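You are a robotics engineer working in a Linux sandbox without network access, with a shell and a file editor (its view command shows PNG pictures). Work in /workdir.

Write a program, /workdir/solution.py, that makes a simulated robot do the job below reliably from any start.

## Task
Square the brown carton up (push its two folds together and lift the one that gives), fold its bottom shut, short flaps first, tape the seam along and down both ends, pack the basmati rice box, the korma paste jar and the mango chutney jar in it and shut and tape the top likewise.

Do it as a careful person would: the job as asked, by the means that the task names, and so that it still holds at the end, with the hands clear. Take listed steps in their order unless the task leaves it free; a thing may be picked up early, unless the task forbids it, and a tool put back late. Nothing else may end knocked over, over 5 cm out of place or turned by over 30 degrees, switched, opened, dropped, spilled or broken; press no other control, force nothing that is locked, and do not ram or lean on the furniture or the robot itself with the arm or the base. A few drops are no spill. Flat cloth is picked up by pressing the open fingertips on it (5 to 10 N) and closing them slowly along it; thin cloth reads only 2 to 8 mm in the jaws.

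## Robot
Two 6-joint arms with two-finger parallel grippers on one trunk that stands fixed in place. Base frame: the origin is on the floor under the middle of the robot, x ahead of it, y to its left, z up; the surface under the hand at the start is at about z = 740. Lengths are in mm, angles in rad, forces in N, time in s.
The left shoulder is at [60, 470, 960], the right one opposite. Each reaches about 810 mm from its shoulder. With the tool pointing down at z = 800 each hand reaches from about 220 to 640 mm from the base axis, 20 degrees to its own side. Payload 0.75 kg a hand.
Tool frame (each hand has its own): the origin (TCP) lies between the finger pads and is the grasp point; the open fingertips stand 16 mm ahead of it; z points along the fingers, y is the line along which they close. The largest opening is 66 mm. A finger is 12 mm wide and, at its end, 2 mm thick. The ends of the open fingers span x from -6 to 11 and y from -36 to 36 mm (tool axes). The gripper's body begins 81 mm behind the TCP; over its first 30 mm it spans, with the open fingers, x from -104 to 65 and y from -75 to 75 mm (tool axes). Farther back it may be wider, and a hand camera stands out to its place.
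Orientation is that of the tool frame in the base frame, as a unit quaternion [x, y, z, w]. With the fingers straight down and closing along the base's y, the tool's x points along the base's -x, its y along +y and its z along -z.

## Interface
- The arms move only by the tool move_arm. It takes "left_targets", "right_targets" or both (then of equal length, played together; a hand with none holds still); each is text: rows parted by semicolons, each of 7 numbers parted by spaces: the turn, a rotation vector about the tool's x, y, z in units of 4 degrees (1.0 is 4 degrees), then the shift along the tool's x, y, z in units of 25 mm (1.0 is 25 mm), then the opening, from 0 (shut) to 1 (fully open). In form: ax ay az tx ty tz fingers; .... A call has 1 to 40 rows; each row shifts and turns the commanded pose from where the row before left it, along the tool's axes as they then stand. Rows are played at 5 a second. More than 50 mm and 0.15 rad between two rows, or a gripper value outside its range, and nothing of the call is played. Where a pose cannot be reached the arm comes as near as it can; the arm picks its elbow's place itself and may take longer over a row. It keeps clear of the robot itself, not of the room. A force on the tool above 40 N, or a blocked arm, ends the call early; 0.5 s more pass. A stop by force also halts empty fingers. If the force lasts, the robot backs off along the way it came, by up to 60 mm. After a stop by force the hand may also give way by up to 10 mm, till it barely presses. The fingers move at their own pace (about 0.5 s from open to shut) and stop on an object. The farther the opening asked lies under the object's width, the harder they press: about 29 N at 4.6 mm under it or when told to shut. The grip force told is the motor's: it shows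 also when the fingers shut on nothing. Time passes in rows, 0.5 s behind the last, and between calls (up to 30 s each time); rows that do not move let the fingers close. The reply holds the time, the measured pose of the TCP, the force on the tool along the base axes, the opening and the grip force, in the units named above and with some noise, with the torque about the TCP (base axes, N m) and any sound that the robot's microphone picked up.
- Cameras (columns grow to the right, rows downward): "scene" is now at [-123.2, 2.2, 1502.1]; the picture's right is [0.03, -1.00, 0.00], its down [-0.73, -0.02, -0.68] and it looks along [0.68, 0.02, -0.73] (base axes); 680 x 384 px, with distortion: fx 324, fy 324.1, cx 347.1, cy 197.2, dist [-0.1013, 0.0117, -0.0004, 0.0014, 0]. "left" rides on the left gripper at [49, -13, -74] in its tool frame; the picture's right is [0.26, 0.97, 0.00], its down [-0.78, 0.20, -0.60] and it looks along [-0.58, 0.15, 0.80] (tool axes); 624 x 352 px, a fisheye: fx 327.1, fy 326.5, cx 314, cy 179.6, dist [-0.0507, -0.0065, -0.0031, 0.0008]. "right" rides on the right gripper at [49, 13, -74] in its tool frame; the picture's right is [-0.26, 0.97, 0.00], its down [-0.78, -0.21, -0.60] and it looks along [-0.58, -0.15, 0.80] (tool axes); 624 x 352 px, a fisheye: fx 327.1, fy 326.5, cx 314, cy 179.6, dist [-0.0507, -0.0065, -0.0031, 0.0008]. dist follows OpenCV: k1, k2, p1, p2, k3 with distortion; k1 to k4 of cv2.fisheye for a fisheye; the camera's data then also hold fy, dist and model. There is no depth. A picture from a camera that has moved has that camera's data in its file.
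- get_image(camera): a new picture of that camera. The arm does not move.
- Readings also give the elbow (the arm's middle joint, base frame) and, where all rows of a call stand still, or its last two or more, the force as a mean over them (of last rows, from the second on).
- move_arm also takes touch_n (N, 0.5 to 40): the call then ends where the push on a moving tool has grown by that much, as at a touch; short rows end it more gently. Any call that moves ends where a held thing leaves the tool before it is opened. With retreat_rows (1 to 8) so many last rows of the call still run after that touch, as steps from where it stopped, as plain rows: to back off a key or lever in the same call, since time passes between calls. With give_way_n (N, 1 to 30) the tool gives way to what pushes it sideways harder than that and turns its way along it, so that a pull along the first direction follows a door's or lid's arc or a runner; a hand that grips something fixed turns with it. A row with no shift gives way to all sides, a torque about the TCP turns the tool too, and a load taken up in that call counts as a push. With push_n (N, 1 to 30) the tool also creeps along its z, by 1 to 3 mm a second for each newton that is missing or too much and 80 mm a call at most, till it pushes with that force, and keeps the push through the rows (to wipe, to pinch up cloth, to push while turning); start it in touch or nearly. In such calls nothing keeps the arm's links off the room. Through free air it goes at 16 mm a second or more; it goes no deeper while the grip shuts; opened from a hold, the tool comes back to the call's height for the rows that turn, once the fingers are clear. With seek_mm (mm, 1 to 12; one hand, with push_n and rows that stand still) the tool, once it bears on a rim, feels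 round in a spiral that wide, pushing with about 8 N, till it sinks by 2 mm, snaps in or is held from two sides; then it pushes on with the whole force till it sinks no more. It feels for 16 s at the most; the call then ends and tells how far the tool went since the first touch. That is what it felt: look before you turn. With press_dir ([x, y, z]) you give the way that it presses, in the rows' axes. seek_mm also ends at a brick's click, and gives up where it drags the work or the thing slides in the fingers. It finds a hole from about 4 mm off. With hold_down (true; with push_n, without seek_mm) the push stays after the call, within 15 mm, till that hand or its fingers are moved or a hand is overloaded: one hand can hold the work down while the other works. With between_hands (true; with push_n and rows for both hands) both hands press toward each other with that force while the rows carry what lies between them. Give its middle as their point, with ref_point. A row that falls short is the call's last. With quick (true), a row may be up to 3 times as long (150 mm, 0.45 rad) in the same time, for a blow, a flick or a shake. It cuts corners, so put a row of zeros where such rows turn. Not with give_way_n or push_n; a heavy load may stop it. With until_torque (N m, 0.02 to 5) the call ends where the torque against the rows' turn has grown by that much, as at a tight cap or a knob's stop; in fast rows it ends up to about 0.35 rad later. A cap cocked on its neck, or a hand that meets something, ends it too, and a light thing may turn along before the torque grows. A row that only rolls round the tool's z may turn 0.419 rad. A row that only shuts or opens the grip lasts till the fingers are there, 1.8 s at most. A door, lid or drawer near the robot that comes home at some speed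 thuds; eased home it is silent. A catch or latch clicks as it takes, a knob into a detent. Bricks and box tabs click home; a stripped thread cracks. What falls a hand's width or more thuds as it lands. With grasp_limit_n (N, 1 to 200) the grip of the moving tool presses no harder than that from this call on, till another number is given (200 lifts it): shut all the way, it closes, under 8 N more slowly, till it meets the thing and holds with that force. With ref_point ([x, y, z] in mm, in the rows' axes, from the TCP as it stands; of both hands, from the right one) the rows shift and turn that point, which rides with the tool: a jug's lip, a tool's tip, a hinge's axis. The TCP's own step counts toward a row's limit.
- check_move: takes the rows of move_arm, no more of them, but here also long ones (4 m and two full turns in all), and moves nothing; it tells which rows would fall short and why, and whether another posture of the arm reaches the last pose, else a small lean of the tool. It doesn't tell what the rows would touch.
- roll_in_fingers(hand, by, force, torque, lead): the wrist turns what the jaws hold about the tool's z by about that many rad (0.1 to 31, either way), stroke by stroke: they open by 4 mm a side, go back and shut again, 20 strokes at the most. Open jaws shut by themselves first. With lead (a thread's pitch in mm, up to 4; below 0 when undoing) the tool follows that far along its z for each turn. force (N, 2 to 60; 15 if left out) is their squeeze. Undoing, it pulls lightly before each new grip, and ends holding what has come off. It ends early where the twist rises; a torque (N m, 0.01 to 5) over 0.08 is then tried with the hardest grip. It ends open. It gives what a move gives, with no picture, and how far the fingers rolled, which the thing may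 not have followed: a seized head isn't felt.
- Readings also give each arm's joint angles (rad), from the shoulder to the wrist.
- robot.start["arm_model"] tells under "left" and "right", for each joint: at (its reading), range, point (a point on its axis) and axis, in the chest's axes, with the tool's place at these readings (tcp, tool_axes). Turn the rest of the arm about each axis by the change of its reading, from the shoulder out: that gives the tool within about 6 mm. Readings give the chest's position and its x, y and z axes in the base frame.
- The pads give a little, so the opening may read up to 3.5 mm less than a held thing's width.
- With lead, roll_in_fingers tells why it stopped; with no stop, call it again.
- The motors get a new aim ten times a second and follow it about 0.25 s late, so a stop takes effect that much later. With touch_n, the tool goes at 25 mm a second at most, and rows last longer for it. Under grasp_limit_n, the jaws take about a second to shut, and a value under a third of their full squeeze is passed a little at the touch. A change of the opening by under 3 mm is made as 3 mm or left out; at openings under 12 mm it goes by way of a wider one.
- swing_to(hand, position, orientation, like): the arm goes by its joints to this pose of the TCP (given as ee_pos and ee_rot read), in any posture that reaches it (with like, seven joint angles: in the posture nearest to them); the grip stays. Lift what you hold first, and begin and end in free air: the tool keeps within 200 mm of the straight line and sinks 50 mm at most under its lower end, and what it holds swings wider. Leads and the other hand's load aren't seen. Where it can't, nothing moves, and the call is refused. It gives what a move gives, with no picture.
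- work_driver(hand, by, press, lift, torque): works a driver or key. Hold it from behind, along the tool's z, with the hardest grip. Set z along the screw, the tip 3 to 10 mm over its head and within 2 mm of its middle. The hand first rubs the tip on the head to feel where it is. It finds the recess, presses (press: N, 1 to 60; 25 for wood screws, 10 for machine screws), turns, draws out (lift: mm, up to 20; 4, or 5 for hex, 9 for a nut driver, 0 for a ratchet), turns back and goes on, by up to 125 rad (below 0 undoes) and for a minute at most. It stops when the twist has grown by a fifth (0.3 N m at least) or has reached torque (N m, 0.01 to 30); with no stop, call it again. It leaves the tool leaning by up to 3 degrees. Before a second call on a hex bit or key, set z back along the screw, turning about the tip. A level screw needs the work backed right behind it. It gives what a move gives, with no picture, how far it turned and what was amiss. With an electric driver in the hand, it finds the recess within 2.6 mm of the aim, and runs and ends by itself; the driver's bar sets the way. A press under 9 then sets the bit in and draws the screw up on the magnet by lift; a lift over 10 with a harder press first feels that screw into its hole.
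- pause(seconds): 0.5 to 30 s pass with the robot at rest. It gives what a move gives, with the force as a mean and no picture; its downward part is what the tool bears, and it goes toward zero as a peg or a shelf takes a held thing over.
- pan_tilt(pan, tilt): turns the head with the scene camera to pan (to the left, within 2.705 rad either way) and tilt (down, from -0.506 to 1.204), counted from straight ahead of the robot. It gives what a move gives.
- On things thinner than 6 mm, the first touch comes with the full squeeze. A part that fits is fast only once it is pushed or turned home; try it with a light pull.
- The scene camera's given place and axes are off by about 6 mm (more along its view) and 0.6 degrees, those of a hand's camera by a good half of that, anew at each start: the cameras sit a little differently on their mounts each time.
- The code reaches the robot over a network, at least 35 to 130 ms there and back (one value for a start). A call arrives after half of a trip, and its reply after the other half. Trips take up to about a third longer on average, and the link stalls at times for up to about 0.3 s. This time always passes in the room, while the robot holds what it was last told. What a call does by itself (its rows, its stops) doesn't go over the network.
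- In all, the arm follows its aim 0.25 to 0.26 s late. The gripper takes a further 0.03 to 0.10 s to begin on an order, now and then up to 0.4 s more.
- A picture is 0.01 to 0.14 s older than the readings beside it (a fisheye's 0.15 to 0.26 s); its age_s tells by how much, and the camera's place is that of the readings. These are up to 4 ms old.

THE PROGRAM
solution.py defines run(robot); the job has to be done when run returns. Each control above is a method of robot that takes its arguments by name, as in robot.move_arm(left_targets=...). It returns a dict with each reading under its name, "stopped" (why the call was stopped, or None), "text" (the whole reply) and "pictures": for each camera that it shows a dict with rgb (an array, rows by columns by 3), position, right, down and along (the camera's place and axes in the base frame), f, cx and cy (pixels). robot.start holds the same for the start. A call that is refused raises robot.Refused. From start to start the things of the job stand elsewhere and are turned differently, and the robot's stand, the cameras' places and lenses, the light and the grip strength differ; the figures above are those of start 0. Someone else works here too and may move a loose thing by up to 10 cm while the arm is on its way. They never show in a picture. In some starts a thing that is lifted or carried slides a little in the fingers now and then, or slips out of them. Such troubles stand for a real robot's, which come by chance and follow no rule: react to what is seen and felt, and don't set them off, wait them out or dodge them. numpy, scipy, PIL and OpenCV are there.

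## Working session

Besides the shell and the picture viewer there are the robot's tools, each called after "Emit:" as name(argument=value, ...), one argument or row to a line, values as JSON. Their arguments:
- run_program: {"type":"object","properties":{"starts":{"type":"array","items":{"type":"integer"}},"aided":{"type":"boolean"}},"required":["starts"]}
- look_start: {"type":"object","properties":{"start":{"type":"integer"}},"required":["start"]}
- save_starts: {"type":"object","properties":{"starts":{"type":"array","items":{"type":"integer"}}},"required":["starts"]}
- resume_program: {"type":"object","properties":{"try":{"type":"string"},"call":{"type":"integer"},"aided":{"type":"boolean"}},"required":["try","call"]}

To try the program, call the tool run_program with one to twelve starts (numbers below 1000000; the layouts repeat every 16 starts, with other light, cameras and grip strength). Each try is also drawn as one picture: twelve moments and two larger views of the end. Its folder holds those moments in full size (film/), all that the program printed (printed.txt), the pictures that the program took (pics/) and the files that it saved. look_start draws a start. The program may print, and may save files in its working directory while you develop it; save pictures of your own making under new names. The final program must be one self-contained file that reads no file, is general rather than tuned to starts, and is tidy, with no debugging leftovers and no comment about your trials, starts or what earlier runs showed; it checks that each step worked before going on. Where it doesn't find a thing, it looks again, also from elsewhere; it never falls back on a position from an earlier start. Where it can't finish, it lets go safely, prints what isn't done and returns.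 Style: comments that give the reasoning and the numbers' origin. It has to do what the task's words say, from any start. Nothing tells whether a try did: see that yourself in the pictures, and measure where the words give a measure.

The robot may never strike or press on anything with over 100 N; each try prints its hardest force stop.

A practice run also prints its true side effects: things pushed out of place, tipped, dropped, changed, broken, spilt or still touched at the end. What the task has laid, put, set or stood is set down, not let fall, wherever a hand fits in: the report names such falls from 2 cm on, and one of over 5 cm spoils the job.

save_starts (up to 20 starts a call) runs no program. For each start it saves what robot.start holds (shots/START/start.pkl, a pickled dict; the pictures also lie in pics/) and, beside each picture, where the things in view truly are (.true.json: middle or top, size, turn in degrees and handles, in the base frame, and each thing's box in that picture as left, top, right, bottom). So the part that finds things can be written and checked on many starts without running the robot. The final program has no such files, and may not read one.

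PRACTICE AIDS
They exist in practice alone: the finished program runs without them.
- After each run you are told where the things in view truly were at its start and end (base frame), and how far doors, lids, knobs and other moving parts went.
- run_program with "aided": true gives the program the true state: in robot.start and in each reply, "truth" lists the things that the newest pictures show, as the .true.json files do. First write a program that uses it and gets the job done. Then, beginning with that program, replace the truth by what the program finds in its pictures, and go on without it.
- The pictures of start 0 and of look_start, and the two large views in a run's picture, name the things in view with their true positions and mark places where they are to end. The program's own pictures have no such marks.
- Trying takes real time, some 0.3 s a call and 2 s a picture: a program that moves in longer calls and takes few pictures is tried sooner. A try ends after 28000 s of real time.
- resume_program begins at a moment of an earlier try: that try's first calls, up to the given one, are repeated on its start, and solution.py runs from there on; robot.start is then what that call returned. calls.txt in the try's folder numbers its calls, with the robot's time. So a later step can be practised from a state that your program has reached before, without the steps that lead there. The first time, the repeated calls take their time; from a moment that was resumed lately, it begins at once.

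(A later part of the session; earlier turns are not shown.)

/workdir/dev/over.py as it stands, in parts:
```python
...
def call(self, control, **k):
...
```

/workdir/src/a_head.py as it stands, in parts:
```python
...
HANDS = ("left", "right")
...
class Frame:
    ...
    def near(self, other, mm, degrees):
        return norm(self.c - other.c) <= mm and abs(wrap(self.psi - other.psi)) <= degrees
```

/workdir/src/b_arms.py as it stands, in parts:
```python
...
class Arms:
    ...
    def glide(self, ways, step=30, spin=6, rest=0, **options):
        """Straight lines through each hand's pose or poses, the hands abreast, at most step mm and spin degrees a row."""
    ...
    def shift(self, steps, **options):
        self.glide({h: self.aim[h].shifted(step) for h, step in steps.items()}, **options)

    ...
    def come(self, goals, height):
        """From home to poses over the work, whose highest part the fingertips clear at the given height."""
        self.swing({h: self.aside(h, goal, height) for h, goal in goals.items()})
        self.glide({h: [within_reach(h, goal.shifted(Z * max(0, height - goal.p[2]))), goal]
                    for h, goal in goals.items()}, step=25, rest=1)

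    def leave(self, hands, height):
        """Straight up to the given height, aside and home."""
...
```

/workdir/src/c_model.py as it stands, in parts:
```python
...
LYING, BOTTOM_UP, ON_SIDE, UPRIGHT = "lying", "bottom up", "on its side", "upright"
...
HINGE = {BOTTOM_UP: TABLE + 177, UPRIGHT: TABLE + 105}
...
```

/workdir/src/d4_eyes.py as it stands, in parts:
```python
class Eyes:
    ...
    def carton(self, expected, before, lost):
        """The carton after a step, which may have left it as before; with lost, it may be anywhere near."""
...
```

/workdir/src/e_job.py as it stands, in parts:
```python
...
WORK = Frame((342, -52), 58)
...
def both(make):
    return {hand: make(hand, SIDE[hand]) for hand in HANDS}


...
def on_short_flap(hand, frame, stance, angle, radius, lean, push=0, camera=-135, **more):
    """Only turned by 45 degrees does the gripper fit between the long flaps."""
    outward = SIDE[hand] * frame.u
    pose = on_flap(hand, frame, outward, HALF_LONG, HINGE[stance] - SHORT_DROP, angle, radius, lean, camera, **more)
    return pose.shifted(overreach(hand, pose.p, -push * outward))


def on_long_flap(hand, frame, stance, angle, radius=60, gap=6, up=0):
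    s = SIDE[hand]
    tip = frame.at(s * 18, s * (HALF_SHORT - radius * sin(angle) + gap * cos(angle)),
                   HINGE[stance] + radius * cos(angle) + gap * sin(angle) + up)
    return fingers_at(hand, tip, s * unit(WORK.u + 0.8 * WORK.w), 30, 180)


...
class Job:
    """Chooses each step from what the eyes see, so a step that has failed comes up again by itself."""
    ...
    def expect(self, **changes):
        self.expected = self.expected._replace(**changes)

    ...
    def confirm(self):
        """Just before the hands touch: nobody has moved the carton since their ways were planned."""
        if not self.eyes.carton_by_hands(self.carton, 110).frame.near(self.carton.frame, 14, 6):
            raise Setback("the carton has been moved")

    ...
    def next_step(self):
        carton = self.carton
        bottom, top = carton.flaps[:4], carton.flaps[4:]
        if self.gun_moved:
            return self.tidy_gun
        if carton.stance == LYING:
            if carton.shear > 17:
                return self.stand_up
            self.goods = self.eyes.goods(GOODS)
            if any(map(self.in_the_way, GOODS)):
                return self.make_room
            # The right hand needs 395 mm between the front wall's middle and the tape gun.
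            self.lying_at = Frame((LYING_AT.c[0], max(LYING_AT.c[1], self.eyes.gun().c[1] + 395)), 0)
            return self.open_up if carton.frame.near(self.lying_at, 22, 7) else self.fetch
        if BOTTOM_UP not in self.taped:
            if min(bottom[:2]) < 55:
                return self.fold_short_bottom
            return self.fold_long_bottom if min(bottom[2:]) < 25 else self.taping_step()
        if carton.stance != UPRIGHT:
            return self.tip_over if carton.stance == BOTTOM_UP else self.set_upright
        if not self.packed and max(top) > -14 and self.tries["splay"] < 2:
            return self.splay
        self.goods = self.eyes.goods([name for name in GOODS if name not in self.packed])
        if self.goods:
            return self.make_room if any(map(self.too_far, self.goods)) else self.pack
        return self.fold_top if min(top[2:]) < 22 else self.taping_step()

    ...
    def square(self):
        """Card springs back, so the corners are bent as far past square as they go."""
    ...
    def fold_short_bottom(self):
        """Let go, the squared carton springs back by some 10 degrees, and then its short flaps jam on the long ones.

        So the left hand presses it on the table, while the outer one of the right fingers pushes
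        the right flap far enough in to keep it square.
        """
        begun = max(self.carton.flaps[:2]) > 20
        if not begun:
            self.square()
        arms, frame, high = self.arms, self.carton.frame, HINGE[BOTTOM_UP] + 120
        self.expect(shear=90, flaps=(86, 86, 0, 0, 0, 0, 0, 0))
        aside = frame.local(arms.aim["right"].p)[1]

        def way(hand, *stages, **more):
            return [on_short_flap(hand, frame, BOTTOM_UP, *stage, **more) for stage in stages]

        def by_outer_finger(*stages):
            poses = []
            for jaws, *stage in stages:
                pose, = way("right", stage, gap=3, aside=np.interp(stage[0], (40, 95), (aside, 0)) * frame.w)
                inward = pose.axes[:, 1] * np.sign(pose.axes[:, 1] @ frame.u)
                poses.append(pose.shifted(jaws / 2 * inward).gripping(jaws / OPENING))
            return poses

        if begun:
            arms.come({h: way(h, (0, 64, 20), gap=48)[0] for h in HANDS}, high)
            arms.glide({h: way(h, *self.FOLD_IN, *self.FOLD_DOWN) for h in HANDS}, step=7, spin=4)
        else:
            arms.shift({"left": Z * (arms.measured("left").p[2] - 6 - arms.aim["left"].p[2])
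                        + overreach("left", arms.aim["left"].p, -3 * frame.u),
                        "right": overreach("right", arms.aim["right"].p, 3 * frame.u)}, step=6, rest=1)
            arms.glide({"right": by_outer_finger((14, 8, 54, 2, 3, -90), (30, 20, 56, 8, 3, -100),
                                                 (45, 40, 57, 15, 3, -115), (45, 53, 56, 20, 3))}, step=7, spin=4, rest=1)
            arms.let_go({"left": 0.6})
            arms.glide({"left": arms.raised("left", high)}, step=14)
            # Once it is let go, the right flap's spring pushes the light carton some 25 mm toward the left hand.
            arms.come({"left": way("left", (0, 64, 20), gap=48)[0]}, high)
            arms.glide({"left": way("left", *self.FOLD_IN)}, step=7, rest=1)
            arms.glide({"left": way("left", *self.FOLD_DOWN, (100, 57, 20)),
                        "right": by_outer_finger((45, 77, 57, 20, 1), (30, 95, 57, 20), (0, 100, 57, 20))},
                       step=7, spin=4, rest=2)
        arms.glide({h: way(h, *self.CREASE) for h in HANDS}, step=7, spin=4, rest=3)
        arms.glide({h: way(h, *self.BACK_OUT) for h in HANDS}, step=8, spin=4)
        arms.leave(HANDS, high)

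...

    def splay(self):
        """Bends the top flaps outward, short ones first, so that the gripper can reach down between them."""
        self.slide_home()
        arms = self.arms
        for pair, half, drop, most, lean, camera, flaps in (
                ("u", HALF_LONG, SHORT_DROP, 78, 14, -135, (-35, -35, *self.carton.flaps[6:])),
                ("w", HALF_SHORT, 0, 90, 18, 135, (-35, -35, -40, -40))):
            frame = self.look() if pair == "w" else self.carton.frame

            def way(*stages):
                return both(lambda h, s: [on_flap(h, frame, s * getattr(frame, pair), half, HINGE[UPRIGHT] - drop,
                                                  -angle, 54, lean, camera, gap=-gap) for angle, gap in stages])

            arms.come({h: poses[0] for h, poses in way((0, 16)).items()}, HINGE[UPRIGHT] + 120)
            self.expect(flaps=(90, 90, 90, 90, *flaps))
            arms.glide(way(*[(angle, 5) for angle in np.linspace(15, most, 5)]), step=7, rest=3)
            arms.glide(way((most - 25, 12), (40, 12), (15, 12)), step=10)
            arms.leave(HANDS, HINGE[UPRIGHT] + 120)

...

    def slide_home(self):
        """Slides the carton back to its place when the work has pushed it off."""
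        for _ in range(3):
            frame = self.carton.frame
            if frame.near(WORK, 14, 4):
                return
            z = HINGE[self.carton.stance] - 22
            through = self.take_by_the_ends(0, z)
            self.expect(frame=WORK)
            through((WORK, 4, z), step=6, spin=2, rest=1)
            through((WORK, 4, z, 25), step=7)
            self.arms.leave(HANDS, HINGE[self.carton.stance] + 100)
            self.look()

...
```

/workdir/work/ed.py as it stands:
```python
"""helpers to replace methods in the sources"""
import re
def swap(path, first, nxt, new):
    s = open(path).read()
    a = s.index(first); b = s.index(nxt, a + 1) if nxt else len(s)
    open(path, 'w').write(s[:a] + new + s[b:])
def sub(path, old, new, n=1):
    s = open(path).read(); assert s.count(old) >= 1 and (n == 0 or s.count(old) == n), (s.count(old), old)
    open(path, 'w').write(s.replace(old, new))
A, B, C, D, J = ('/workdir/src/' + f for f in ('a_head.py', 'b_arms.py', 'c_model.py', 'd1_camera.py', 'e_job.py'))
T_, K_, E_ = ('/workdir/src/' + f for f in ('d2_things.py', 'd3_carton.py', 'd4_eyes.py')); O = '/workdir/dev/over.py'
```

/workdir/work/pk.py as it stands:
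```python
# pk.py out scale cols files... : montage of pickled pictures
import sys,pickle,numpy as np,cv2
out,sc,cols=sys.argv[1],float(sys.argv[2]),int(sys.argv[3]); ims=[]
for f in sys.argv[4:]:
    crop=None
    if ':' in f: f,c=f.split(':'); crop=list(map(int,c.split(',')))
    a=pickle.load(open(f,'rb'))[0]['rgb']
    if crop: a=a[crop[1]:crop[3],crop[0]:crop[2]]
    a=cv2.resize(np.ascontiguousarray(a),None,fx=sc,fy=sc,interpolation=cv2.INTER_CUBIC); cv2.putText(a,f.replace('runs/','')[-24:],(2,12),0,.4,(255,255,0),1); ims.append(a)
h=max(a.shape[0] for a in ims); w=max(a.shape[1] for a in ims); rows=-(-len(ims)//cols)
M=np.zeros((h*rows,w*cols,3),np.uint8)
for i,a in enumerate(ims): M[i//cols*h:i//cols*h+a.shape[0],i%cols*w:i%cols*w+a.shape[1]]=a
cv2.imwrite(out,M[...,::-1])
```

Emit:
resume_program(
  try="111_start36",
  call=136,
  aided=true,
)

```text
start 36: the program ran to its end; ended at 613 s after 162 calls; force stops 0; side effects: none; picture: runs/123_start36/film.png
truly, at the start (base frame, mm): brown carton middle [416.0, -123.0, 742.0], turned -95.0 degrees; basmati rice box middle [576.0, 154.0, 773.0], turned -12.0 degrees; brown carton inside top [372.0, -120.0, 818.0], turned -95.0 degrees; korma paste jar middle [304.0, 58.0, 773.0], turned 22.0 degrees; mango chutney jar middle [403.0, 205.0, 773.0], turned -109.0 degrees; lid middle [304.0, 58.0, 802.0], turned 22.0 degrees; lid middle [403.0, 205.0, 802.0], turned -109.0 degrees; brown carton left wall middle [419.0, -89.0, 748.0], turned to 2.0 degrees (shut 90.0, open 0.0); brown carton left bottom flap middle [335.0, -81.0, 748.0], turned to 0.0 degrees (shut 90.0, open 0.0); brown carton front bottom flap middle [328.0, -116.0, 742.0], turned to 0.0 degrees (shut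 90.0, open 0.0); brown carton left top flap middle [504.0, -96.0, 748.0], turned to 0.0 degrees (shut 90.0, open 0.0); brown carton front top flap middle [504.0, -131.0, 742.0], turned to 0.0 degrees (shut 90.0, open 0.0); brown carton back wall middle [403.0, -273.0, 751.0], turned to 178.0 degrees (shut 90.0, open 0.0); brown carton back bottom flap middle [314.0, -265.0, 751.0], turned to 0.0 degrees (shut 90.0, open 0.0); brown carton back top flap middle [491.0, -281.0, 751.0], turned to 0.0 degrees (shut 90.0, open 0.0); carton leaflet middle [682.0, -180.0, 873.0], turned -90.0 degrees
truly, at the end (base frame, mm): brown carton middle [277.0, -124.0, 866.0], turned -23.0 degrees; basmati rice box middle [534.0, 209.0, 773.0], turned -91.0 degrees; brown carton inside top [307.0, -53.0, 911.0], turned -23.0 degrees; korma paste jar middle [276.0, 196.0, 773.0], turned 22.0 degrees; mango chutney jar middle [401.0, 235.0, 773.0], turned -104.0 degrees; wooden bead middle [330.0, 468.0, 752.0], turned 90.0 degrees; wooden bead middle [330.0, 530.0, 752.0], turned 90.0 degrees; wooden bead middle [330.0, 406.0, 752.0], turned 90.0 degrees; red tape gun middle [406.0, -518.0, 769.0], turned 11.0 degrees; wooden bead middle [392.0, 499.0, 752.0], turned 90.0 degrees; wooden bead middle [392.0, 437.0, 752.0], turned 90.0 degrees; gold star middle [395.0, 345.0, 777.0], turned -90.0 degrees; white candle middle [482.0, 463.0, 773.0], turned 90.0 degrees; red candle middle [482.0, 508.0, 773.0], turned 90.0 degrees; white candle middle [482.0, 418.0, 773.0], turned 90.0 degrees; red candle middle [482.0, 373.0, 773.0], turned 90.0 degrees
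truly, parts that move: brown carton left wall turns from 90 (shut) to 0 (open) degrees: 2 at the start, 2 to 135 on the way, 88.3 at the end; brown carton left bottom flap turns from 90 (shut) to 0 (open) degrees: 0 at the start, 0 to 149.9 on the way, 85.4 at the end; brown carton front bottom flap turns from 90 (shut) to 0 (open) degrees: 0 at the start, -1.4 to 9.2 on the way, -1.3 at the end; brown carton left top flap turns from 90 (shut) to 0 (open) degrees: 0 at the start, -1.1 to 0 on the way, -0.3 at the end; brown carton front top flap turns from 90 (shut) to 0 (open) degrees: 0 at the start, -2.5 to 19.1 on the way, 6.4 at the end; brown carton back wall turns from 90 (shut) to 0 (open) degrees: 178 at the start, 45 to 178 on the way, 91.7 at the end; brown carton back bottom flap turns from 90 (shut) to 0 (open) degrees: 0 at the start, -3 to 20.3 on the way, 9.2 at the end; brown carton back top flap turns from 90 (shut) to 0 (open) degrees: 0 at the start, -14.3 to 5.1 on the way, -1.3 at the end
```

```bash
cd /workdir && W=175 ./sl 36 7; ./tl | tail -42
```

```text
== 7 fold_long_bottom @136 t=237 real 204
 [138] r [252 -220 1033] e[-1 -3 -4] F[-4 -5 -2] w59.8 | (335,-52) 60 lbf=86 lw=89 rbf=83
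 [139] r [321 -131 1025] e[1 -2 -4] F[-1 -2 2] w59.8 | (335,-52) 60 lbf=86 lw=89 rbf=83
 [140] carton_by_hands 0.4s: bottom up [335.1 -52. ] psi 59.8 sh 90 flaps [84 84 0 0 0 0 0 0] | err [-0.1 -0.4] 0.0 true sh 89 [86 83 -1 -2 -1 0 1 1] tilt 0
 [141] r [321 -131 977] e[1 -1 -2] F[1 0 4] w59.8 | (335,-52) 60 lbf=86 lw=89 rbf=83
 [142] r [320 -130 976] e[1 0 -3] F[3 3 8] w2.4 | (337,-51) 59 lbf=86 lw=88 rbf=83
 [143] r [322 -128 976] e[-2 1 4] F[-2 -3 12] w2.4 | (338,-50) 59 lbf=86 lw=88 rbf=83
 [144] carton_by_hands 0.1s: bottom up [337.6 -50.8] psi 58.9 sh 90 flaps [84 84 0 0 0 0 0 0] | err [0.2 -1.3] 0.0 true sh 88 [86 83 0 -1 -1 0 -1 2] tilt 0
 [145] l [305 148 1029] e[-3 5 -8] F[-5 6 -3] | (338,-50) 59 lbf=86 lw=88 rbf=83
 [146] l [374 58 987] e[0 2 -3] F[2 -1 4] | (338,-50) 59 lbf=86 lw=88 rbf=83
 [147] l [376 9 941] e[46 26 20] F[3 17 29] | (331,-62) 59 bbf=13 btf=-6 fbf=9 ftf=10 lbf=86 lw=89 rbf=84
 [148] r [318 -135 966] e[-1 -1 -6] F[2 3 4] w40.1 | (322,-73) 56 bbf=15 btf=-11 fbf=5 ftf=15 lbf=86 lw=92 rbf=83
 [149] r [318 -134 1021] e[-1 0 -16] F[2 2 -4] w39.8 | (308,-79) 54 bbf=16 btf=-14 ftf=7 lbf=86 lw=92 rbf=83
 [150] r [235 -245 1032] e[1 0 -6] F[5 4 2] | (308,-79) 54 bbf=16 btf=-14 ftf=7 lbf=86 lw=92 rbf=83
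 [151] r [303 -158 994] e[2 0 3] F[4 0 12] | (308,-79) 54 bbf=16 btf=-14 fbf=3 ftf=7 lbf=86 lw=92 rbf=83
 [152] r [345 -85 919] e[0 -1 -2] F[2 1 6] | (308,-79) 54 t1 bbf=16 btf=-14 ftf=7 lbf=86 lw=92
 [153] l [336 -4 978] e[-1 2 -26] F[1 -1 -7] | r [336 -96 985] e[-2 0 -19] F[1 2 -6] | (305,-68) 62 t13 bbf=5 lbf=86 rbf=83
 [154] l [280 88 1010] e[-1 -1 -12] F[6 -10 2] | r [274 -183 1013] e[1 1 -9] F[5 6 0] | (309,-46) 68 bbf=5 lbf=85 lw=88 rbf=83
 [155] l [302 469 1057] e[21 380 35] F[8 0 4] | 
 [156] r [302 -469 1056] e[29 -285 34] F[6 0 2] | 
-- @156
 carton score 679.62
 [157] carton 0.9s: bottom up [308.8 -47.8] psi 69.0 sh 90 flaps [84 84 0 4 0 0 0 0] | err [-0. -1.9] 1.0 true sh 88 [85 83 -1 5 0 0 0 -1] tilt 0
== 7 fold_long_bottom @136 t=237 real 204
== 8 fold_long_bottom @156 t=292 real 257
== 9 fold_long_bottom @176 t=337 real 304
== 10 fold_long_bottom @196 t=383 real 353
== 11 fold_long_bottom @216 t=429 real 400
== 12 fold_long_bottom @236 t=474 real 452
== 13 fold_long_bottom @256 t=520 real 502
== 14 fold_long_bottom @276 t=566 real 553
== 15 fold_long_bottom @296 t=612 real 606
!! END [297] GiveUp('too many tries at fold long bottom') :: count:1133 < count:2026
```

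```bash
cd /workdir && cat > work/x_crease.py <<'E'
def fold_long_bottom(self):
    arms, frame, high = self.arms, self.carton.frame, HINGE[BOTTOM_UP] + 120
    def way(hand, *stages, **more): return [on_short_flap(hand, frame, BOTTOM_UP, *stage, **more) for stage in stages]
    arms.come({h: way(h, (55, 60, 20))[0] for h in HANDS}, high)
    for wait in (0, 4, 20):
        print('wait', wait)
        arms.glide({h: way(h, *self.FOLD_DOWN, *self.CREASE) for h in HANDS}, step=7, spin=4, rest=3)
        if wait: arms.call('pause', seconds=wait); arms.shift({h: 0*Z for h in HANDS})
        arms.glide({h: way(h, *self.BACK_OUT, (40, 60, 15)) for h in HANDS}, step=8, spin=4, rest=2)
        arms.call('pause', seconds=15); arms.shift({h: 0*Z for h in HANDS})
    raise Enough
Job.fold_long_bottom = fold_long_bottom
E
./bld from=111_start36@136 last=30 stop=tip_over patience=0 x=work/x_crease.py
```

```text
(no output)
```

Emit:
resume_program(
  try="111_start36",
  call=136,
  aided=true,
)

```text
start 36: the program ran to its end; ended at 363 s after 19 calls; force stops 0; side effects: none; picture: runs/124_start36/film.png
truly, at the start (base frame, mm): brown carton middle [416.0, -123.0, 742.0], turned -95.0 degrees; basmati rice box middle [576.0, 154.0, 773.0], turned -12.0 degrees; brown carton inside top [372.0, -120.0, 818.0], turned -95.0 degrees; korma paste jar middle [304.0, 58.0, 773.0], turned 22.0 degrees; mango chutney jar middle [403.0, 205.0, 773.0], turned -109.0 degrees; lid middle [304.0, 58.0, 802.0], turned 22.0 degrees; lid middle [403.0, 205.0, 802.0], turned -109.0 degrees; brown carton left wall middle [419.0, -89.0, 748.0], turned to 2.0 degrees (shut 90.0, open 0.0); brown carton left bottom flap middle [335.0, -81.0, 748.0], turned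 to 0.0 degrees (shut 90.0, open 0.0); brown carton front bottom flap middle [328.0, -116.0, 742.0], turned to 0.0 degrees (shut 90.0, open 0.0); brown carton left top flap middle [504.0, -96.0, 748.0], turned to 0.0 degrees (shut 90.0, open 0.0); brown carton front top flap middle [504.0, -131.0, 742.0], turned to 0.0 degrees (shut 90.0, open 0.0); brown carton back wall middle [403.0, -273.0, 751.0], turned to 178.0 degrees (shut 90.0, open 0.0); brown carton back bottom flap middle [314.0, -265.0, 751.0], turned to 0.0 degrees (shut 90.0, open 0.0); brown carton back top flap middle [491.0, -281.0, 751.0], turned to 0.0 degrees (shut 90.0, open 0.0); carton leaflet middle [682.0, -180.0, 873.0], turned -90.0 degrees
truly, at the end (base frame, mm): brown carton middle [288.0, -111.0, 866.0], turned -30.0 degrees; basmati rice box middle [534.0, 209.0, 773.0], turned -91.0 degrees; brown carton inside top [326.0, -44.0, 911.0], turned -30.0 degrees; korma paste jar middle [276.0, 196.0, 773.0], turned 22.0 degrees; mango chutney jar middle [401.0, 235.0, 773.0], turned -104.0 degrees; brown carton left bottom flap middle [264.0, -10.0, 912.0], turned to 91.2 degrees (shut 90.0, open 0.0); brown carton right bottom flap middle [393.0, -81.0, 914.0], turned to 89.0 degrees (shut 90.0, open 0.0); brown carton left wall middle [232.0, 10.0, 866.0], turned to 87.6 degrees (shut 90.0, open 0.0); brown carton right wall middle [426.0, -102.0, 866.0], turned to 87.6 degrees (shut 90.0, open 0.0); brown carton back bottom flap middle [370.0, 20.0, 955.0], turned to -1.4 degrees (shut 90.0, open 0.0); brown carton front bottom flap middle [288.0, -111.0, 955.0], turned to -1.0 degrees (shut 90.0, open 0.0); brown carton back wall middle [370.0, 19.0, 866.0], turned to 92.4 degrees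 (shut 90.0, open 0.0); brown carton left top flap middle [231.0, 11.0, 782.0], turned to -1.0 degrees (shut 90.0, open 0.0); brown carton right top flap middle [425.0, -102.0, 782.0], turned to 0.4 degrees (shut 90.0, open 0.0); brown carton back top flap middle [369.0, 19.0, 778.0], turned to 1.3 degrees (shut 90.0, open 0.0); brown carton front top flap middle [288.0, -110.0, 778.0], turned to 1.6 degrees (shut 90.0, open 0.0)
truly, parts that move: brown carton left wall turns from 90 (shut) to 0 (open) degrees: 2 at the start, 2 to 89.1 on the way, 87.6 at the end; brown carton left bottom flap turns from 90 (shut) to 0 (open) degrees: 0 at the start, 0 to 150.5 on the way, 91.2 at the end; brown carton front bottom flap turns from 90 (shut) to 0 (open) degrees: 0 at the start, -1 to 0 on the way, -1 at the end; brown carton left top flap turns from 90 (shut) to 0 (open) degrees: 0 at the start, -1.1 to 0 on the way, -1 at the end; brown carton front top flap turns from 90 (shut) to 0 (open) degrees: 0 at the start, -2.9 to 1.7 on the way, 1.6 at the end; brown carton back wall turns from 90 (shut) to 0 (open) degrees: 178 at the start, 90.9 to 178 on the way, 92.4 at the end; brown carton back bottom flap turns from 90 (shut) to 0 (open) degrees: 0 at the start, -1.5 to 0 on the way, -1.4 at the end; brown carton back top flap turns from 90 (shut) to 0 (open) degrees: 0 at the start, 0 to 7.1 on the way, 1.3 at the end
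```

```bash
cd /workdir && W=175 ./sl 36 7; grep -l "lbf=94 lw=87 rbf=9" runs/*/log.txt | head -3
```

```text
== 7 fold_long_bottom @136 t=237 real 12
 [138] l [230 88 1029] e[-1 5 -8] F[-3 8 -2] | r [323 -172 1031] e[-1 -2 -6] F[-7 -5 -3] | (335,-52) 60 lbf=86 lw=89 rbf=83
 [139] l [273 -16 963] e[-3 1 -4] F[0 -2 4] | r [395 -89 964] e[-1 -2 -4] F[0 0 3] | (335,-52) 60 lbf=86 lw=89 rbf=83
wait 0
 [140] l [268 5 884] e[33 2 1] F[20 -24 9] | r [402 -82 883] e[-36 31 1] F[-16 1 9] | (333,-40) 59 btf=6 ftf=-3 lbf=149 lw=89 rbf=147
 [141] l [267 -10 954] e[0 2 -24] F[1 -1 -6] | r [403 -93 967] e[-2 -1 -11] F[-8 -6 -4] | (327,-47) 60 lbf=94 lw=87 rbf=94
 [143] l [267 -10 954] e[0 2 -24] F[0 -2 -6] | r [403 -93 967] e[-2 -1 -11] F[-7 -6 -2] | (327,-47) 60 lbf=94 lw=87 rbf=94
wait 4
 [144] l [266 6 880] e[31 3 -3] F[20 -25 5] | r [399 -80 884] e[-39 34 1] F[-18 0 8] | (331,-38) 59 btf=7 ftf=-2 lbf=150 lw=89 rbf=147
 [146] l [266 6 880] e[31 3 -3] F[19 -24 6] | r [399 -80 884] e[-39 34 1] F[-18 0 8] | (331,-38) 59 btf=7 ftf=-2 lbf=150 lw=89 rbf=147
 [147] l [267 -10 953] e[1 2 -25] F[2 -2 -6] | r [402 -93 965] e[-3 -1 -13] F[-6 -5 -4] | (327,-46) 60 btf=2 ftf=2 lbf=98 lw=87 rbf=99
 [149] l [267 -10 954] e[1 2 -25] F[1 -2 -5] | r [402 -93 965] e[-3 -1 -13] F[-5 -6 -4] | (327,-46) 60 btf=2 ftf=2 lbf=98 lw=87 rbf=99
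wait 20
 [150] l [267 6 881] e[32 2 -2] F[20 -24 5] | r [400 -81 883] e[-38 32 1] F[-17 -1 7] | (332,-38) 59 btf=6 ftf=-3 lbf=150 lw=89 rbf=147
 [152] l [267 6 881] e[32 3 -2] F[18 -22 6] | r [400 -81 883] e[-38 32 1] F[-18 -1 6] | (332,-38) 59 btf=6 ftf=-3 lbf=150 lw=89 rbf=147
 [153] l [268 -10 954] e[2 1 -25] F[2 -2 -6] | r [402 -93 962] e[-3 -1 -16] F[-3 -3 -4] | (329,-46) 60 ftf=2 lw=88
 [155] l [268 -10 954] e[2 1 -25] F[1 -3 -6] | r [402 -93 962] e[-3 -1 -16] F[-3 -3 -5] | (329,-46) 60 ftf=2 lw=88
== enough @ 155
runs/105_start3/log.txt
runs/107_start10/log.txt
runs/111_start39/log.txt
```

```bash
cd /workdir && grep -E "^== (6|1[012]) " runs/111_start36/log.txt runs/111_start34/log.txt | cut -c1-80; python3 - <<'E'
exec(open('/workdir/work/ed.py').read())
swap(J,'    def fold_long_bottom(','    def splay(','''    def fold_long_bottom(self):
        """Both at once, so that the light carton stays; a flap that is folded already is pressed down first to hold it."""
        self.slide_home(25, 8)
        arms, frame = self.arms, self.carton.frame
        begun = [hand for hand, angle in zip(("right", "left"), self.carton.flaps[2:4]) if angle >= 25]
        arms.come(both(lambda h, s: on_long_flap(h, frame, BOTTOM_UP, 0, gap=30)), HINGE[BOTTOM_UP] + 115)
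        self.confirm()
        self.expect(flaps=(90, 90, 48, 48, 0, 0, 0, 0))
        for hands in filter(None, (begun, [hand for hand in HANDS if hand not in begun])):
            arms.glide({h: [on_long_flap(h, frame, BOTTOM_UP, a) for a in (0, 20, 40, 60, 75, 90, 102)] for h in hands},
                       step=7, rest=5)
        arms.glide(both(lambda h, s: on_long_flap(h, frame, BOTTOM_UP, 50, up=30)), step=10)
        arms.leave(HANDS, HINGE[BOTTOM_UP] + 105)

''')
sub(J,'''    def slide_home(self):
        """Slides the carton back to its place when the work has pushed it off."""''','''    def slide_home(self, mm=14, degrees=4):
        """Slides the carton back to its place when the work has pushed it so far off."""''')
sub(J,"if frame.near(WORK, 14, 4):","if frame.near(WORK, mm, degrees):")
sub(J,'''        arms.glide({h: way(h, *self.CREASE) for h in HANDS}, step=7, spin=4, rest=3)
''','''        arms.glide({h: way(h, *self.CREASE) for h in HANDS}, step=7, spin=4)
        # Let go at once, the flaps would spring up to 83 degrees and jam the long ones; held, the crease sets 7 more.
        arms.call("pause", seconds=30)
''')
sub(J,'''        if not begun:
            self.square()
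''','''        if begun:
            self.slide_home(25, 8)
        else:
            self.square()
''')
sub(J,'''            if min(bottom[:2]) < 55:
                return self.fold_short_bottom''','''            jammed = max(bottom[2:]) < 25 and self.tries["fold_long_bottom"] >= self.tries["fold_short_bottom"]
            if min(bottom[:2]) < 55 or jammed:
                return self.fold_short_bottom''')
E
python3 work/dry2.py 0
```

```text
runs/111_start36/log.txt:== 6 fold_short_bottom @111 t=176 real 281
runs/111_start36/log.txt:== 10 fold_long_bottom @163 t=291 real 478
runs/111_start36/log.txt:== 11 fold_long_bottom @172 t=308 real 501
runs/111_start34/log.txt:== 6 fetch @97 t=157 real 245
runs/111_start34/log.txt:== 10 fold_short_bottom @169 t=277 real 430
runs/111_start34/log.txt:== 11 fold_long_bottom @194 t=340 real 559
runs/111_start34/log.txt:== 12 fold_long_bottom @203 t=364 real 593
0 make_ro make_ro make_ro fetch make_ro fetch open_up stand_u fold_sh fold_lo tape tidy_gu note_ta tip_ove set_upr splay pack pack pack fold_to tape tidy_gu note_ta
```

```bash
cd /workdir && ./bld from=111_start36@111,111_start34@203 last=30 stop=tip_over loud=tape:2 patience=1
```

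```text
(no output)
```

Emit:
resume_program(
  try="111_start36",
  call=111,
  aided=true,
)

```text
start 36: the program ran to its end; ended at 479 s after 150 calls; force stops 0; side effects: none; picture: runs/125_start36/film.png
truly, at the start (base frame, mm): brown carton middle [416.0, -123.0, 742.0], turned -95.0 degrees; basmati rice box middle [576.0, 154.0, 773.0], turned -12.0 degrees; brown carton inside top [372.0, -120.0, 818.0], turned -95.0 degrees; korma paste jar middle [304.0, 58.0, 773.0], turned 22.0 degrees; mango chutney jar middle [403.0, 205.0, 773.0], turned -109.0 degrees; lid middle [304.0, 58.0, 802.0], turned 22.0 degrees; lid middle [403.0, 205.0, 802.0], turned -109.0 degrees; brown carton left wall middle [419.0, -89.0, 748.0], turned to 2.0 degrees (shut 90.0, open 0.0); brown carton left bottom flap middle [335.0, -81.0, 748.0], turned to 0.0 degrees (shut 90.0, open 0.0); brown carton front bottom flap middle [328.0, -116.0, 742.0], turned to 0.0 degrees (shut 90.0, open 0.0); brown carton left top flap middle [504.0, -96.0, 748.0], turned to 0.0 degrees (shut 90.0, open 0.0); brown carton front top flap middle [504.0, -131.0, 742.0], turned to 0.0 degrees (shut 90.0, open 0.0); brown carton back wall middle [403.0, -273.0, 751.0], turned to 178.0 degrees (shut 90.0, open 0.0); brown carton back bottom flap middle [314.0, -265.0, 751.0], turned to 0.0 degrees (shut 90.0, open 0.0); brown carton back top flap middle [491.0, -281.0, 751.0], turned to 0.0 degrees (shut 90.0, open 0.0); carton leaflet middle [682.0, -180.0, 873.0], turned -90.0 degrees
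truly, at the end (base frame, mm): brown carton middle [303.0, -112.0, 866.0], turned -30.0 degrees; basmati rice box middle [534.0, 209.0, 773.0], turned -91.0 degrees; brown carton inside top [342.0, -46.0, 911.0], turned -30.0 degrees; korma paste jar middle [276.0, 196.0, 773.0], turned 22.0 degrees; mango chutney jar middle [401.0, 235.0, 773.0], turned -104.0 degrees; wooden bead middle [330.0, 468.0, 752.0], turned 90.0 degrees; wooden bead middle [330.0, 530.0, 752.0], turned 90.0 degrees; wooden bead middle [330.0, 406.0, 752.0], turned 90.0 degrees; red tape gun middle [404.0, -512.0, 769.0], turned 11.0 degrees; wooden bead middle [392.0, 499.0, 752.0], turned 90.0 degrees; wooden bead middle [392.0, 437.0, 752.0], turned 90.0 degrees; gold star middle [395.0, 345.0, 777.0], turned -90.0 degrees; white candle middle [482.0, 463.0, 773.0], turned 90.0 degrees; red candle middle [482.0, 508.0, 773.0], turned 90.0 degrees; white candle middle [482.0, 418.0, 773.0], turned 90.0 degrees; red candle middle [482.0, 373.0, 773.0], turned 90.0 degrees
truly, parts that move: brown carton left wall turns from 90 (shut) to 0 (open) degrees: 2 at the start, 2 to 135 on the way, 87.8 at the end; brown carton left bottom flap turns from 90 (shut) to 0 (open) degrees: 0 at the start, 0 to 150.5 on the way, 91.4 at the end; brown carton front bottom flap turns from 90 (shut) to 0 (open) degrees: 0 at the start, -1.1 to 90.4 on the way, 90.3 at the end; brown carton left top flap turns from 90 (shut) to 0 (open) degrees: 0 at the start, -1.1 to 0 on the way, -1 at the end; brown carton front top flap turns from 90 (shut) to 0 (open) degrees: 0 at the start, -2.8 to 7.4 on the way, 0.6 at the end; brown carton back wall turns from 90 (shut) to 0 (open) degrees: 178 at the start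, 45 to 178 on the way, 92.2 at the end; brown carton back bottom flap turns from 90 (shut) to 0 (open) degrees: 0 at the start, -3 to 90.3 on the way, 89.9 at the end; brown carton back top flap turns from 90 (shut) to 0 (open) degrees: 0 at the start, -5.9 to 5.2 on the way, 0.8 at the end
```

Emit:
resume_program(
  try="111_start34",
  call=203,
  aided=true,
)

```text
start 34: the program ran to its end; ended at 748 s after 144 calls; force stops 0; side effects: none; picture: runs/126_start34/film.png
truly, at the start (base frame, mm): brown carton middle [401.0, -248.0, 742.0], turned -102.0 degrees; basmati rice box middle [400.0, 42.0, 773.0], turned 103.0 degrees; brown carton inside top [357.0, -239.0, 818.0], turned -102.0 degrees; korma paste jar middle [312.0, 194.0, 773.0], turned 125.0 degrees; mango chutney jar middle [545.0, 93.0, 773.0], turned -130.0 degrees; lid middle [312.0, 194.0, 802.0], turned 125.0 degrees; lid middle [545.0, 93.0, 802.0], turned -130.0 degrees; gold star middle [395.0, 245.0, 777.0], turned -90.0 degrees; brown carton left wall middle [408.0, -214.0, 748.0], turned to 2.0 degrees (shut 90.0, open 0.0); brown carton back wall middle [369.0, -395.0, 751.0], turned to 178.0 degrees (shut 90.0, open 0.0); brown carton front top flap middle [487.0, -267.0, 742.0], turned to 0.0 degrees (shut 90.0, open 0.0); brown carton left top flap middle [491.0, -232.0, 748.0], turned to 0.0 degrees (shut 90.0, open 0.0); brown carton back top flap middle [456.0, -414.0, 751.0], turned to 0.0 degrees (shut 90.0, open 0.0); brown carton front bottom flap middle [314.0, -229.0, 742.0], turned to 0.0 degrees (shut 90.0, open 0.0); brown carton left bottom flap middle [325.0, -196.0, 748.0], turned to 0.0 degrees (shut 90.0, open 0.0); red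 candle middle [482.0, 273.0, 773.0], turned 90.0 degrees
truly, at the end (base frame, mm): brown carton middle [278.0, -169.0, 866.0], turned -24.0 degrees; basmati rice box middle [515.0, 211.0, 773.0], turned 179.0 degrees; brown carton inside top [309.0, -99.0, 911.0], turned -24.0 degrees; korma paste jar middle [312.0, 194.0, 773.0], turned 125.0 degrees; mango chutney jar middle [275.0, 277.0, 773.0], turned -77.0 degrees; wooden bead middle [330.0, 430.0, 752.0], turned 90.0 degrees; lid middle [275.0, 277.0, 802.0], turned -77.0 degrees; wooden bead middle [330.0, 368.0, 752.0], turned 90.0 degrees; wooden bead middle [392.0, 399.0, 752.0], turned 90.0 degrees; red candle middle [482.0, 408.0, 773.0], turned 90.0 degrees; wooden bead middle [392.0, 337.0, 752.0], turned 90.0 degrees; brown carton front bottom flap middle [290.0, -142.0, 940.0], turned to 53.1 degrees (shut 90.0, open 0.0); wooden bead middle [330.0, 306.0, 752.0], turned 90.0 degrees; red tree stand middle [435.0, 610.0, 855.0], turned -90.0 degrees; white candle middle [482.0, 363.0, 773.0], turned 90.0 degrees; red candle middle [527.0, 408.0, 773.0], turned 90.0 degrees
truly, parts that move: brown carton left wall turns from 90 (shut) to 0 (open) degrees: 2 at the start, 2 to 135 on the way, 87.5 at the end; brown carton back wall turns from 90 (shut) to 0 (open) degrees: 178 at the start, 45 to 178 on the way, 92.5 at the end; brown carton front top flap turns from 90 (shut) to 0 (open) degrees: 0 at the start, -2.9 to 3.6 on the way, 1.1 at the end; brown carton left top flap turns from 90 (shut) to 0 (open) degrees: 0 at the start, -0.9 to 0 on the way, -0.6 at the end; brown carton back top flap turns from 90 (shut) to 0 (open) degrees: 0 at the start, -2.2 to 6 on the way, -1.3 at the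 end; brown carton front bottom flap turns from 90 (shut) to 0 (open) degrees: 0 at the start, -2.9 to 90.3 on the way, 53.1 at the end; brown carton left bottom flap turns from 90 (shut) to 0 (open) degrees: 0 at the start, -1.4 to 151.3 on the way, 88.7 at the end; brown carton back bottom flap turns from 90 (shut) to 0 (open) degrees: 0 at the start, -3.2 to 4.6 on the way, 1.1 at the end
```

```bash
cd /workdir && for r in 125_start36 126_start34; do grep -A1 -E "^== [0-9]+ (fold_long|tape)" runs/$r/log.txt | cut -c1-170 | grep -v '^--'; ./tl $r | grep -E "tape_on|!!|>>|under|^=="; done
```

```text
== 7 fold_long_bottom @137 t=282 real 245
  [139] l [ 299  151 1025] e[-2  5 -7] F[-5  6 -2] w0.0 | r [ 232 -247 1029] e[ 0 -2 -3] F[1 0 4] w0.0 | (333,-50) 60 t0 lw=88
== 8 tape @146 t=305 real 264
  [149] l [ 164  118 1015] e[ 0  2 -2] F[0 0 4] w0.0 | r [ 364 -202 1010] e[-3 -3 -7] F[-8 -4 -1] w0.0 | (324,-57) 63 t0 bbf=48 fbf=48 ftf=2 lw=91
== 6 fold_short_bottom @111 t=176 real 144
== 7 fold_long_bottom @137 t=282 real 245
 [148] tape_on 0.0s: (0, 0, 0)
== 8 tape @146 t=305 real 264
 [163] carton_under_hand 0.2s: [-1.2 -8.5]
 [170] gun_under_hand 0.3s: [405.9 -500.9] 14 err [-0.1 17.1] 3
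 >>[234] heard: snap
== 9 tidy_gun @253 t=470 real 463
 [260] tape_on 0.2s: (np.float64(1.0), 68, 62)
== 10 note_tape @255 t=479 real 470
== enough @ 261
== 12 fold_long_bottom @203 t=364 real 256
  [205] l [ 143   21 1010] e[-3  4 -7] F[ 0  9 -1] w0.0 | r [ 367 -209 1011] e[ 0 -2 -6] F[-10  -4  -2] w0.0 | (318,-111) 81 t0 fbf=33 lw=87 rbf=87
== 13 fold_long_bottom @225 t=424 real 306
  [227] l [ 149   53 1010] e[ 0  6 -7] F[ 0  8 -1] w0.0 | r [ 358 -229 1011] e[-1 -4 -6] F[-9 -3 -3] w0.0 | (317,-106) 72 t0 fbf=50 lw=87 rbf=87
== 14 fold_long_bottom @245 t=478 real 347
  [247] l [ 145   56 1011] e[-2  4 -6] F[-1  5  0] w0.0 | r [ 349 -234 1010] e[-3 -3 -7] F[-7 -3 -2] w0.0 | (311,-107) 69 t0 fbf=52 lw=87 rbf=85
== 15 fold_long_bottom @265 t=532 real 390
  [267] l [ 151   58 1010] e[ 1  5 -7] F[ 0  8 -1] w0.0 | r [ 358 -226 1012] e[-2 -2 -5] F[-10  -3  -2] w0.0 | (317,-102) 71 t0 fbf=53 lw=88 rbf=85
== 16 fold_long_bottom @285 t=586 real 434
  [287] l [ 144   56 1009] e[-1  6 -8] F[ 0  8 -1] w0.0 | r [ 349 -237 1010] e[-1 -3 -7] F[-8 -3 -2] w0.0 | (309,-108) 70 t0 fbf=53 lw=88 rbf=85
== 17 fold_long_bottom @305 t=640 real 479
  [307] l [ 149   64 1011] e[-1  5 -6] F[1 9 0] w0.0 | r [ 358 -224 1010] e[-1 -4 -6] F[-8 -4 -3] w0.0 | (317,-98) 70 t0 fbf=53 lw=87 rbf=86
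== 18 fold_long_bottom @325 t=693 real 524
  [327] l [ 146   55 1011] e[-1  4 -6] F[0 7 0] w0.0 | r [ 351 -234 1011] e[-1 -2 -6] F[-9 -3 -4] w0.0 | (312,-108) 70 t0 fbf=53 lw=87 rbf=85
== 19 fold_long_bottom @345 t=747 real 572
!! END [346] GiveUp('too many tries at fold long bottom') :: count:1134 < count:2012
== 12 fold_long_bottom @203 t=364 real 256
== 13 fold_long_bottom @225 t=424 real 306
== 14 fold_long_bottom @245 t=478 real 347
== 15 fold_long_bottom @265 t=532 real 390
== 16 fold_long_bottom @285 t=586 real 434
== 17 fold_long_bottom @305 t=640 real 479
== 18 fold_long_bottom @325 t=693 real 524
== 19 fold_long_bottom @345 t=747 real 572
!! END [346] GiveUp('too many tries at fold long bottom') :: count:1134 < count:2012
```

```bash
cd /workdir && W=185 ./sl 34 13 13 | tail -14
```

```text
 carton score 920.49
 [236] carton 0.9s: bottom up [340.9 -49.2] psi 59.1 sh 90 flaps [84 84 52 0 0 0 0 0] | err [4.3 -4.1] 0.1 true sh 87 [89 87 50 0 -1 0 1 1] tilt 0
 [237] l [308 149 1024] e[-2 4 -8] F[-5 5 -2] | r [238 -244 1030] e[1 -2 -2] F[0 0 3] | (347,-48) 59 fbf=50 lw=87 rbf=87
 [238] l [377 58 988] e[1 1 -3] F[0 0 5] | r [306 -157 989] e[1 -1 -2] F[1 1 4] | (347,-48) 59 fbf=50 lw=87 rbf=87
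 [239] carton_by_hands 0.5s: bottom up [340.9 -49.2] psi 59.1 sh 90 flaps [84 84 52 0 0 0 0 0] | err [4.1 -4.2] 0.3 true sh 87 [89 87 50 0 -1 0 1 1] tilt 0
 [240] r [352 -80 926] e[1 -1 2] F[0 0 8] | (349,-44) 59 btf=3 lw=87
 [241] l [332 -18 927] e[1 1 3] F[0 1 11] | (314,-105) 71 bbf=3 btf=-2 fbf=66 ftf=2 lw=87 rbf=88
 [242] l [337 -2 980] e[-2 3 -24] F[1 -3 -6] | r [340 -95 985] e[-2 -1 -19] F[2 2 -6] | (311,-107) 69 fbf=52 lw=87 rbf=85
 [243] l [284 91 1010] e[1 0 -12] F[6 -8 2] | r [278 -181 1014] e[2 1 -8] F[7 5 1] | (311,-107) 70 fbf=52 lw=87 rbf=85
 [244] l [302 469 1056] e[19 379 34] F[8 0 2] | 
 [245] r [302 -469 1056] e[26 -286 34] F[6 0 2] | 
-- @245
 carton score 841.24
 [246] carton 0.9s: bottom up [303.9 -107.2] psi 69.3 sh 90 flaps [84 84 52 0 0 0 0 0] | err [6.5 -3. ] -0.3 true sh 87 [89 85 52 0 -1 0 1 -1] tilt 0
```

```bash
cd /workdir && python3 - <<'E'
exec(open('/workdir/work/ed.py').read())
sub(J,'''        for hands in filter(None, (begun, [hand for hand in HANDS if hand not in begun])):
            arms.glide({h: [on_long_flap(h, frame, BOTTOM_UP, a) for a in (0, 20, 40, 60, 75, 90, 102)] for h in hands},
                       step=7, rest=5)
''','''        for hands, last in ((begun, 112), ([hand for hand in HANDS if hand not in begun], 100)):
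            if hands:
                arms.glide({h: [on_long_flap(h, frame, BOTTOM_UP, a) for a in (0, 20, 40, 60, 75, 90, last)] for h in hands},
                           step=7, rest=5)
''')
E
W=170 ./sl 37 1 4 111 | grep -vE "score|^--" | tail -42; grep -E "\[(5[0-9])\]" runs/111_start39/log.txt | cut -c1-200; sed -n 123,146p src/d2_things.py
```

```text
 [35] l [552 131 834] e[-4 2 -11] F[-19 11 0] w66.0 | (477,-84) -18 lw=2
 [36] good_under_hand 0.1s: m [550.6 128.6 -1.2] -21 err [2.6 -3.4] 0 z 773 tilt 0
 [37] l [554 129 802] e[-1 2 -5] F[4 -3 5] w66.0 | (477,-84) -18 lw=2
 [38] l [551 130 792] e[0 4 -9] F[7 -5 3] w66.0 | (477,-84) -18 lw=2
 [39] l [550 129 792] e[-1 2 -9] F[-6 3 3] w51.7 | (477,-84) -18 lw=2
 [40] l [546 131 880] e[-5 5 -35] F[3 -2 -8] w43.8 | (477,-84) -18 lw=2
 [41] l [388 223 901] e[0 3 -14] F[11 -6 -2] w43.8 | (477,-84) -18 
 [42] l [386 222 865] e[-2 2 -2] F[1 -1 3] w43.8 | (477,-84) -18 
 [43] l [386 222 820] e[-2 2 -2] F[2 -1 3] w43.8 | (477,-84) -18 
 [44] l [386 222 802] e[-2 2 -1] F[2 -1 9] w43.8 | (477,-84) -18 
 [45] l [387 221 802] e[-1 1 3] F[-3 1 16] w43.8 | (477,-84) -18 
 [46] l [386 221 797] e[-1 0 -2] F[2 0 5] w54.8 | (477,-84) -18 
 [47] l [381 226 899] e[-6 4 -16] F[1 0 -7] w54.8 | (477,-84) -18 
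 [48] l [302 470 1056] e[-85 248 141] F[8 -2 3] w54.8 | 
 [49] carton 0.2s: lying [477.2 -84. ] psi -17.1 sh 2 flaps [0 0 0 0 0 0 0 0] | err [-0.1 0.1] 0.8 true sh 2 [0 0 0 0 0 0 0 0] tilt 0
 [50] goods 0.2s: r [607. 192. 0.] 12 err [-57. -9.] 7 z 773 tilt 0 | k [474. 216. 0.] 0 err [3. 0.] 0 z 773 tilt 0 | m [380. 220. 0.] 0 err [-6. -5.] 0 z 773 tilt 0
== 3 make_room @48 t=71 real 123
 [51] room 0.0s: 
 [52] l [602 193 976] e[-5 1 -11] F[-16 9 -3] w65.8 | (477,-84) -18 
 [53] l [601 194 835] e[-6 2 -10] F[-18 9 0] w65.8 | (477,-84) -18 
 [54] l [607 191 835] e[-6 0 -10] F[-20 10 0] w65.8 | (477,-84) -18 
make_room: the rice box is not under the hand
!! [55] the rice box is not under the hand :: good_under_hand:963 < pick:1172 < make_room:1241
 [57] l [614 189 1008] e[1 -1 -32] F[4 -1 -5] w65.8 | (477,-84) -18 
 [58] r [302 -470 1056] e[2 0 -4] F[6 0 2] | (477,-84) -18 
 [59] l [302 470 1057] e[-310 279 17] F[8 0 3] w65.8 | 
 [60] r [302 -470 1056] e[2 0 -4] F[6 0 1] | 
 [61] carton 1.2s: lying [476.7 -84. ] psi -17.1 sh 2 flaps [0 0 0 0 0 0 0 0] | err [-0.2 -0.4] 0.8 true sh 2 [0 0 0 0 0 0 0 0] tilt 0
 [62] goods 0.2s: r [610. 192. 0.] 12 err [-54. -9.] 7 z 773 tilt 0 | k [475. 216. 0.] 0 err [4. 0.] 0 z 773 tilt 0 | m [380. 220. 0.] 0 err [-6. -5.] 0 z 773 tilt 0
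== 4 make_room @60 t=86 real 146
 [63] room 0.0s: 
 [64] l [604 194 975] e[-6 3 -12] F[-16 8 -3] w65.8 | (477,-84) -18 
 [65] l [606 194 835] e[-4 2 -10] F[-20 9 -1] w65.8 | (477,-84) -18 
 [66] good_under_hand 0.4s: r [640.6 196.1 -1.6] 4 err [-23.4 -4.9] -1 z 773 tilt 0
make_room: the left arm cannot follow its way to [645. 194. 805.]
!! [66] the left arm cannot follow its way to [645. 194. 805.] :: play:249 < glide:281 < pick:1177 < make_room:1241
 [68] l [610 191 1008] e[0 -1 -32] F[2 -1 -6] w65.8 | (477,-84) -18 
 [69] r [302 -470 1056] e[2 0 -4] F[7 0 2] | (477,-84) -18 
 [70] l [302 469 1057] e[-308 277 17] F[9 0 3] w65.8 | 
 [71] r [302 -470 1056] e[2 0 -4] F[7 0 2] | 
 [72] carton 1.2s: lying [477.2 -83.7] psi -17.0 sh 2 flaps [0 0 0 0 0 0 0 0] | err [0.3 -0. ] 1.0 true sh 2 [0 0 0 0 0 0 0 0] tilt 0
 [73] goods 0.2s: r [607. 192. 0.] 12 err [-57. -9.] 7 z 773 tilt 0 | k [474. 216. 0.] 0 err [3. 0.] 0 z 773 tilt 0 | m [380. 220. 0.] 0 err [-6. -5.] 0 z 773 tilt 0
  [50] l [ 302  469 1057] e[-180  287  142] F[8 0 3] w63.9 | 
   [51] carton 0.2s: lying [ 396.5 -207.4] psi 0.5 sh 2 flaps [0 0 0 0 0 0 0 0] | err [-2.4  1.4] 0.5 true  sh 2 [0 0 0 0 0 0 0 0] tilt 0
   [52] goods 0.2s: r [560.  42.   0.] 40 err [0. 1.] -2 z 773 tilt 0 | k [482. 186.   0.] 0 err [4. 4.] 0 z 773 tilt 0 | m [274. 191.   0.] 0 err [3. 3.] 0 z 773 tilt 0
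   [53] room 0.0s: 
  [54] l [553  42 973] e[ -7   0 -14] F[-13  12  -2] w63.9 | (395,-205) 0 t0 lw=2
  [55] l [554  46 834] e[ -6   4 -11] F[-15  13   0] w63.9 | (395,-205) -0 t0 lw=2
  [56] l [561  40 833] e[ -4   2 -12] F[-17  14   1] w63.9 | (395,-205) -0 t0 lw=2
   [57] good_under_hand 0.3s: r [565.5  43.2  -9.4] 39 err [5.5 2.2] -3 z 773 tilt 0
  [58] l [576  34 832] e[ 6 -7 32] F[-8  6 30] w65.1 | (395,-205) 0 t0 lw=2
    >>[59] stopped in row 5 (left hand): the force on the tool passed its limit at 48 N (the readings are from after the stop); the commanded pose is now the measured one
  [59] l [578  32 834] e[ 19 -18  76] F[1 0 8] w65.3 | (395,-205) 0 t0 lw=2
!! [59] stopped in row 5 (left hand): the force on the tool passed its limit at 48 N (the readings are from after the stop); the commanded pose is now the measured one :: play:267 < glide:281 < shift:
def top_in(view, name, good):
    """A lid or the box's top from close above. Its size tells its height, which comes as the result's z."""
    edges = Edges(view)
    image = blurred(coloured(tints(view), BLUE if name == RICE else GOLD), 2)
    if name == RICE:
        yaw, spin, tangents = good.yaw, 4, np.repeat([Y, X], (24, 24), 0)
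        inner, line, outer = (np.vstack([patch((-short, short), np.linspace(-48, 48, 12), GOOD_TOP),
                                         patch(np.linspace(-20, 20, 12), (-long, long), GOOD_TOP)])
                              for long, short in RICE_HALF + vec(-2, 0, 2)[:, None])
    else:
        # On its near side the lid is seen against the jar, so only the far side has a contrast in colour.
        yaw, spin, tangents = bearing(good.p - view.eye), 0, arc(1, 0, 90, 450, 48)
        line = arc(LID_RADIUS, GOOD_TOP, count=48)
        inner, outer = (arc(LID_RADIUS + more, GOOD_TOP, -110, 110) for more in (-2, 2))

    def score(places):
        return (shows(view, image, inner, places) - shows(view, image, outer, places)
                + edges.support(placed(line, places), turned(tangents, places), edges.coarse).mean(-1))

    fit, (x, y, yaw, rise) = climb(score, lattice((*good.p[:2], yaw, -2), (28, 28, 2 * spin, 14), (14, 14, 2, 2)),
                                   (2, 2, spin, 6))
    return fit, Good(vec(x, y, rise), yaw)
```

```bash
cd /workdir && R=runs/111_start37/p; ls $R | grep l.pkl | tr '\n' ' '; python3 work/pk.py work/a.png 1 3 $R/055l.pkl $R/066l.pkl $R/056s.pkl $(ls runs/111_start39/p/05[0-9]l.pkl | tail -1) runs/111_start39/p/060s.pkl && echo ok
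```

```text
018l.pkl 036l.pkl 055l.pkl 066l.pkl 077l.pkl 089l.pkl ok
```

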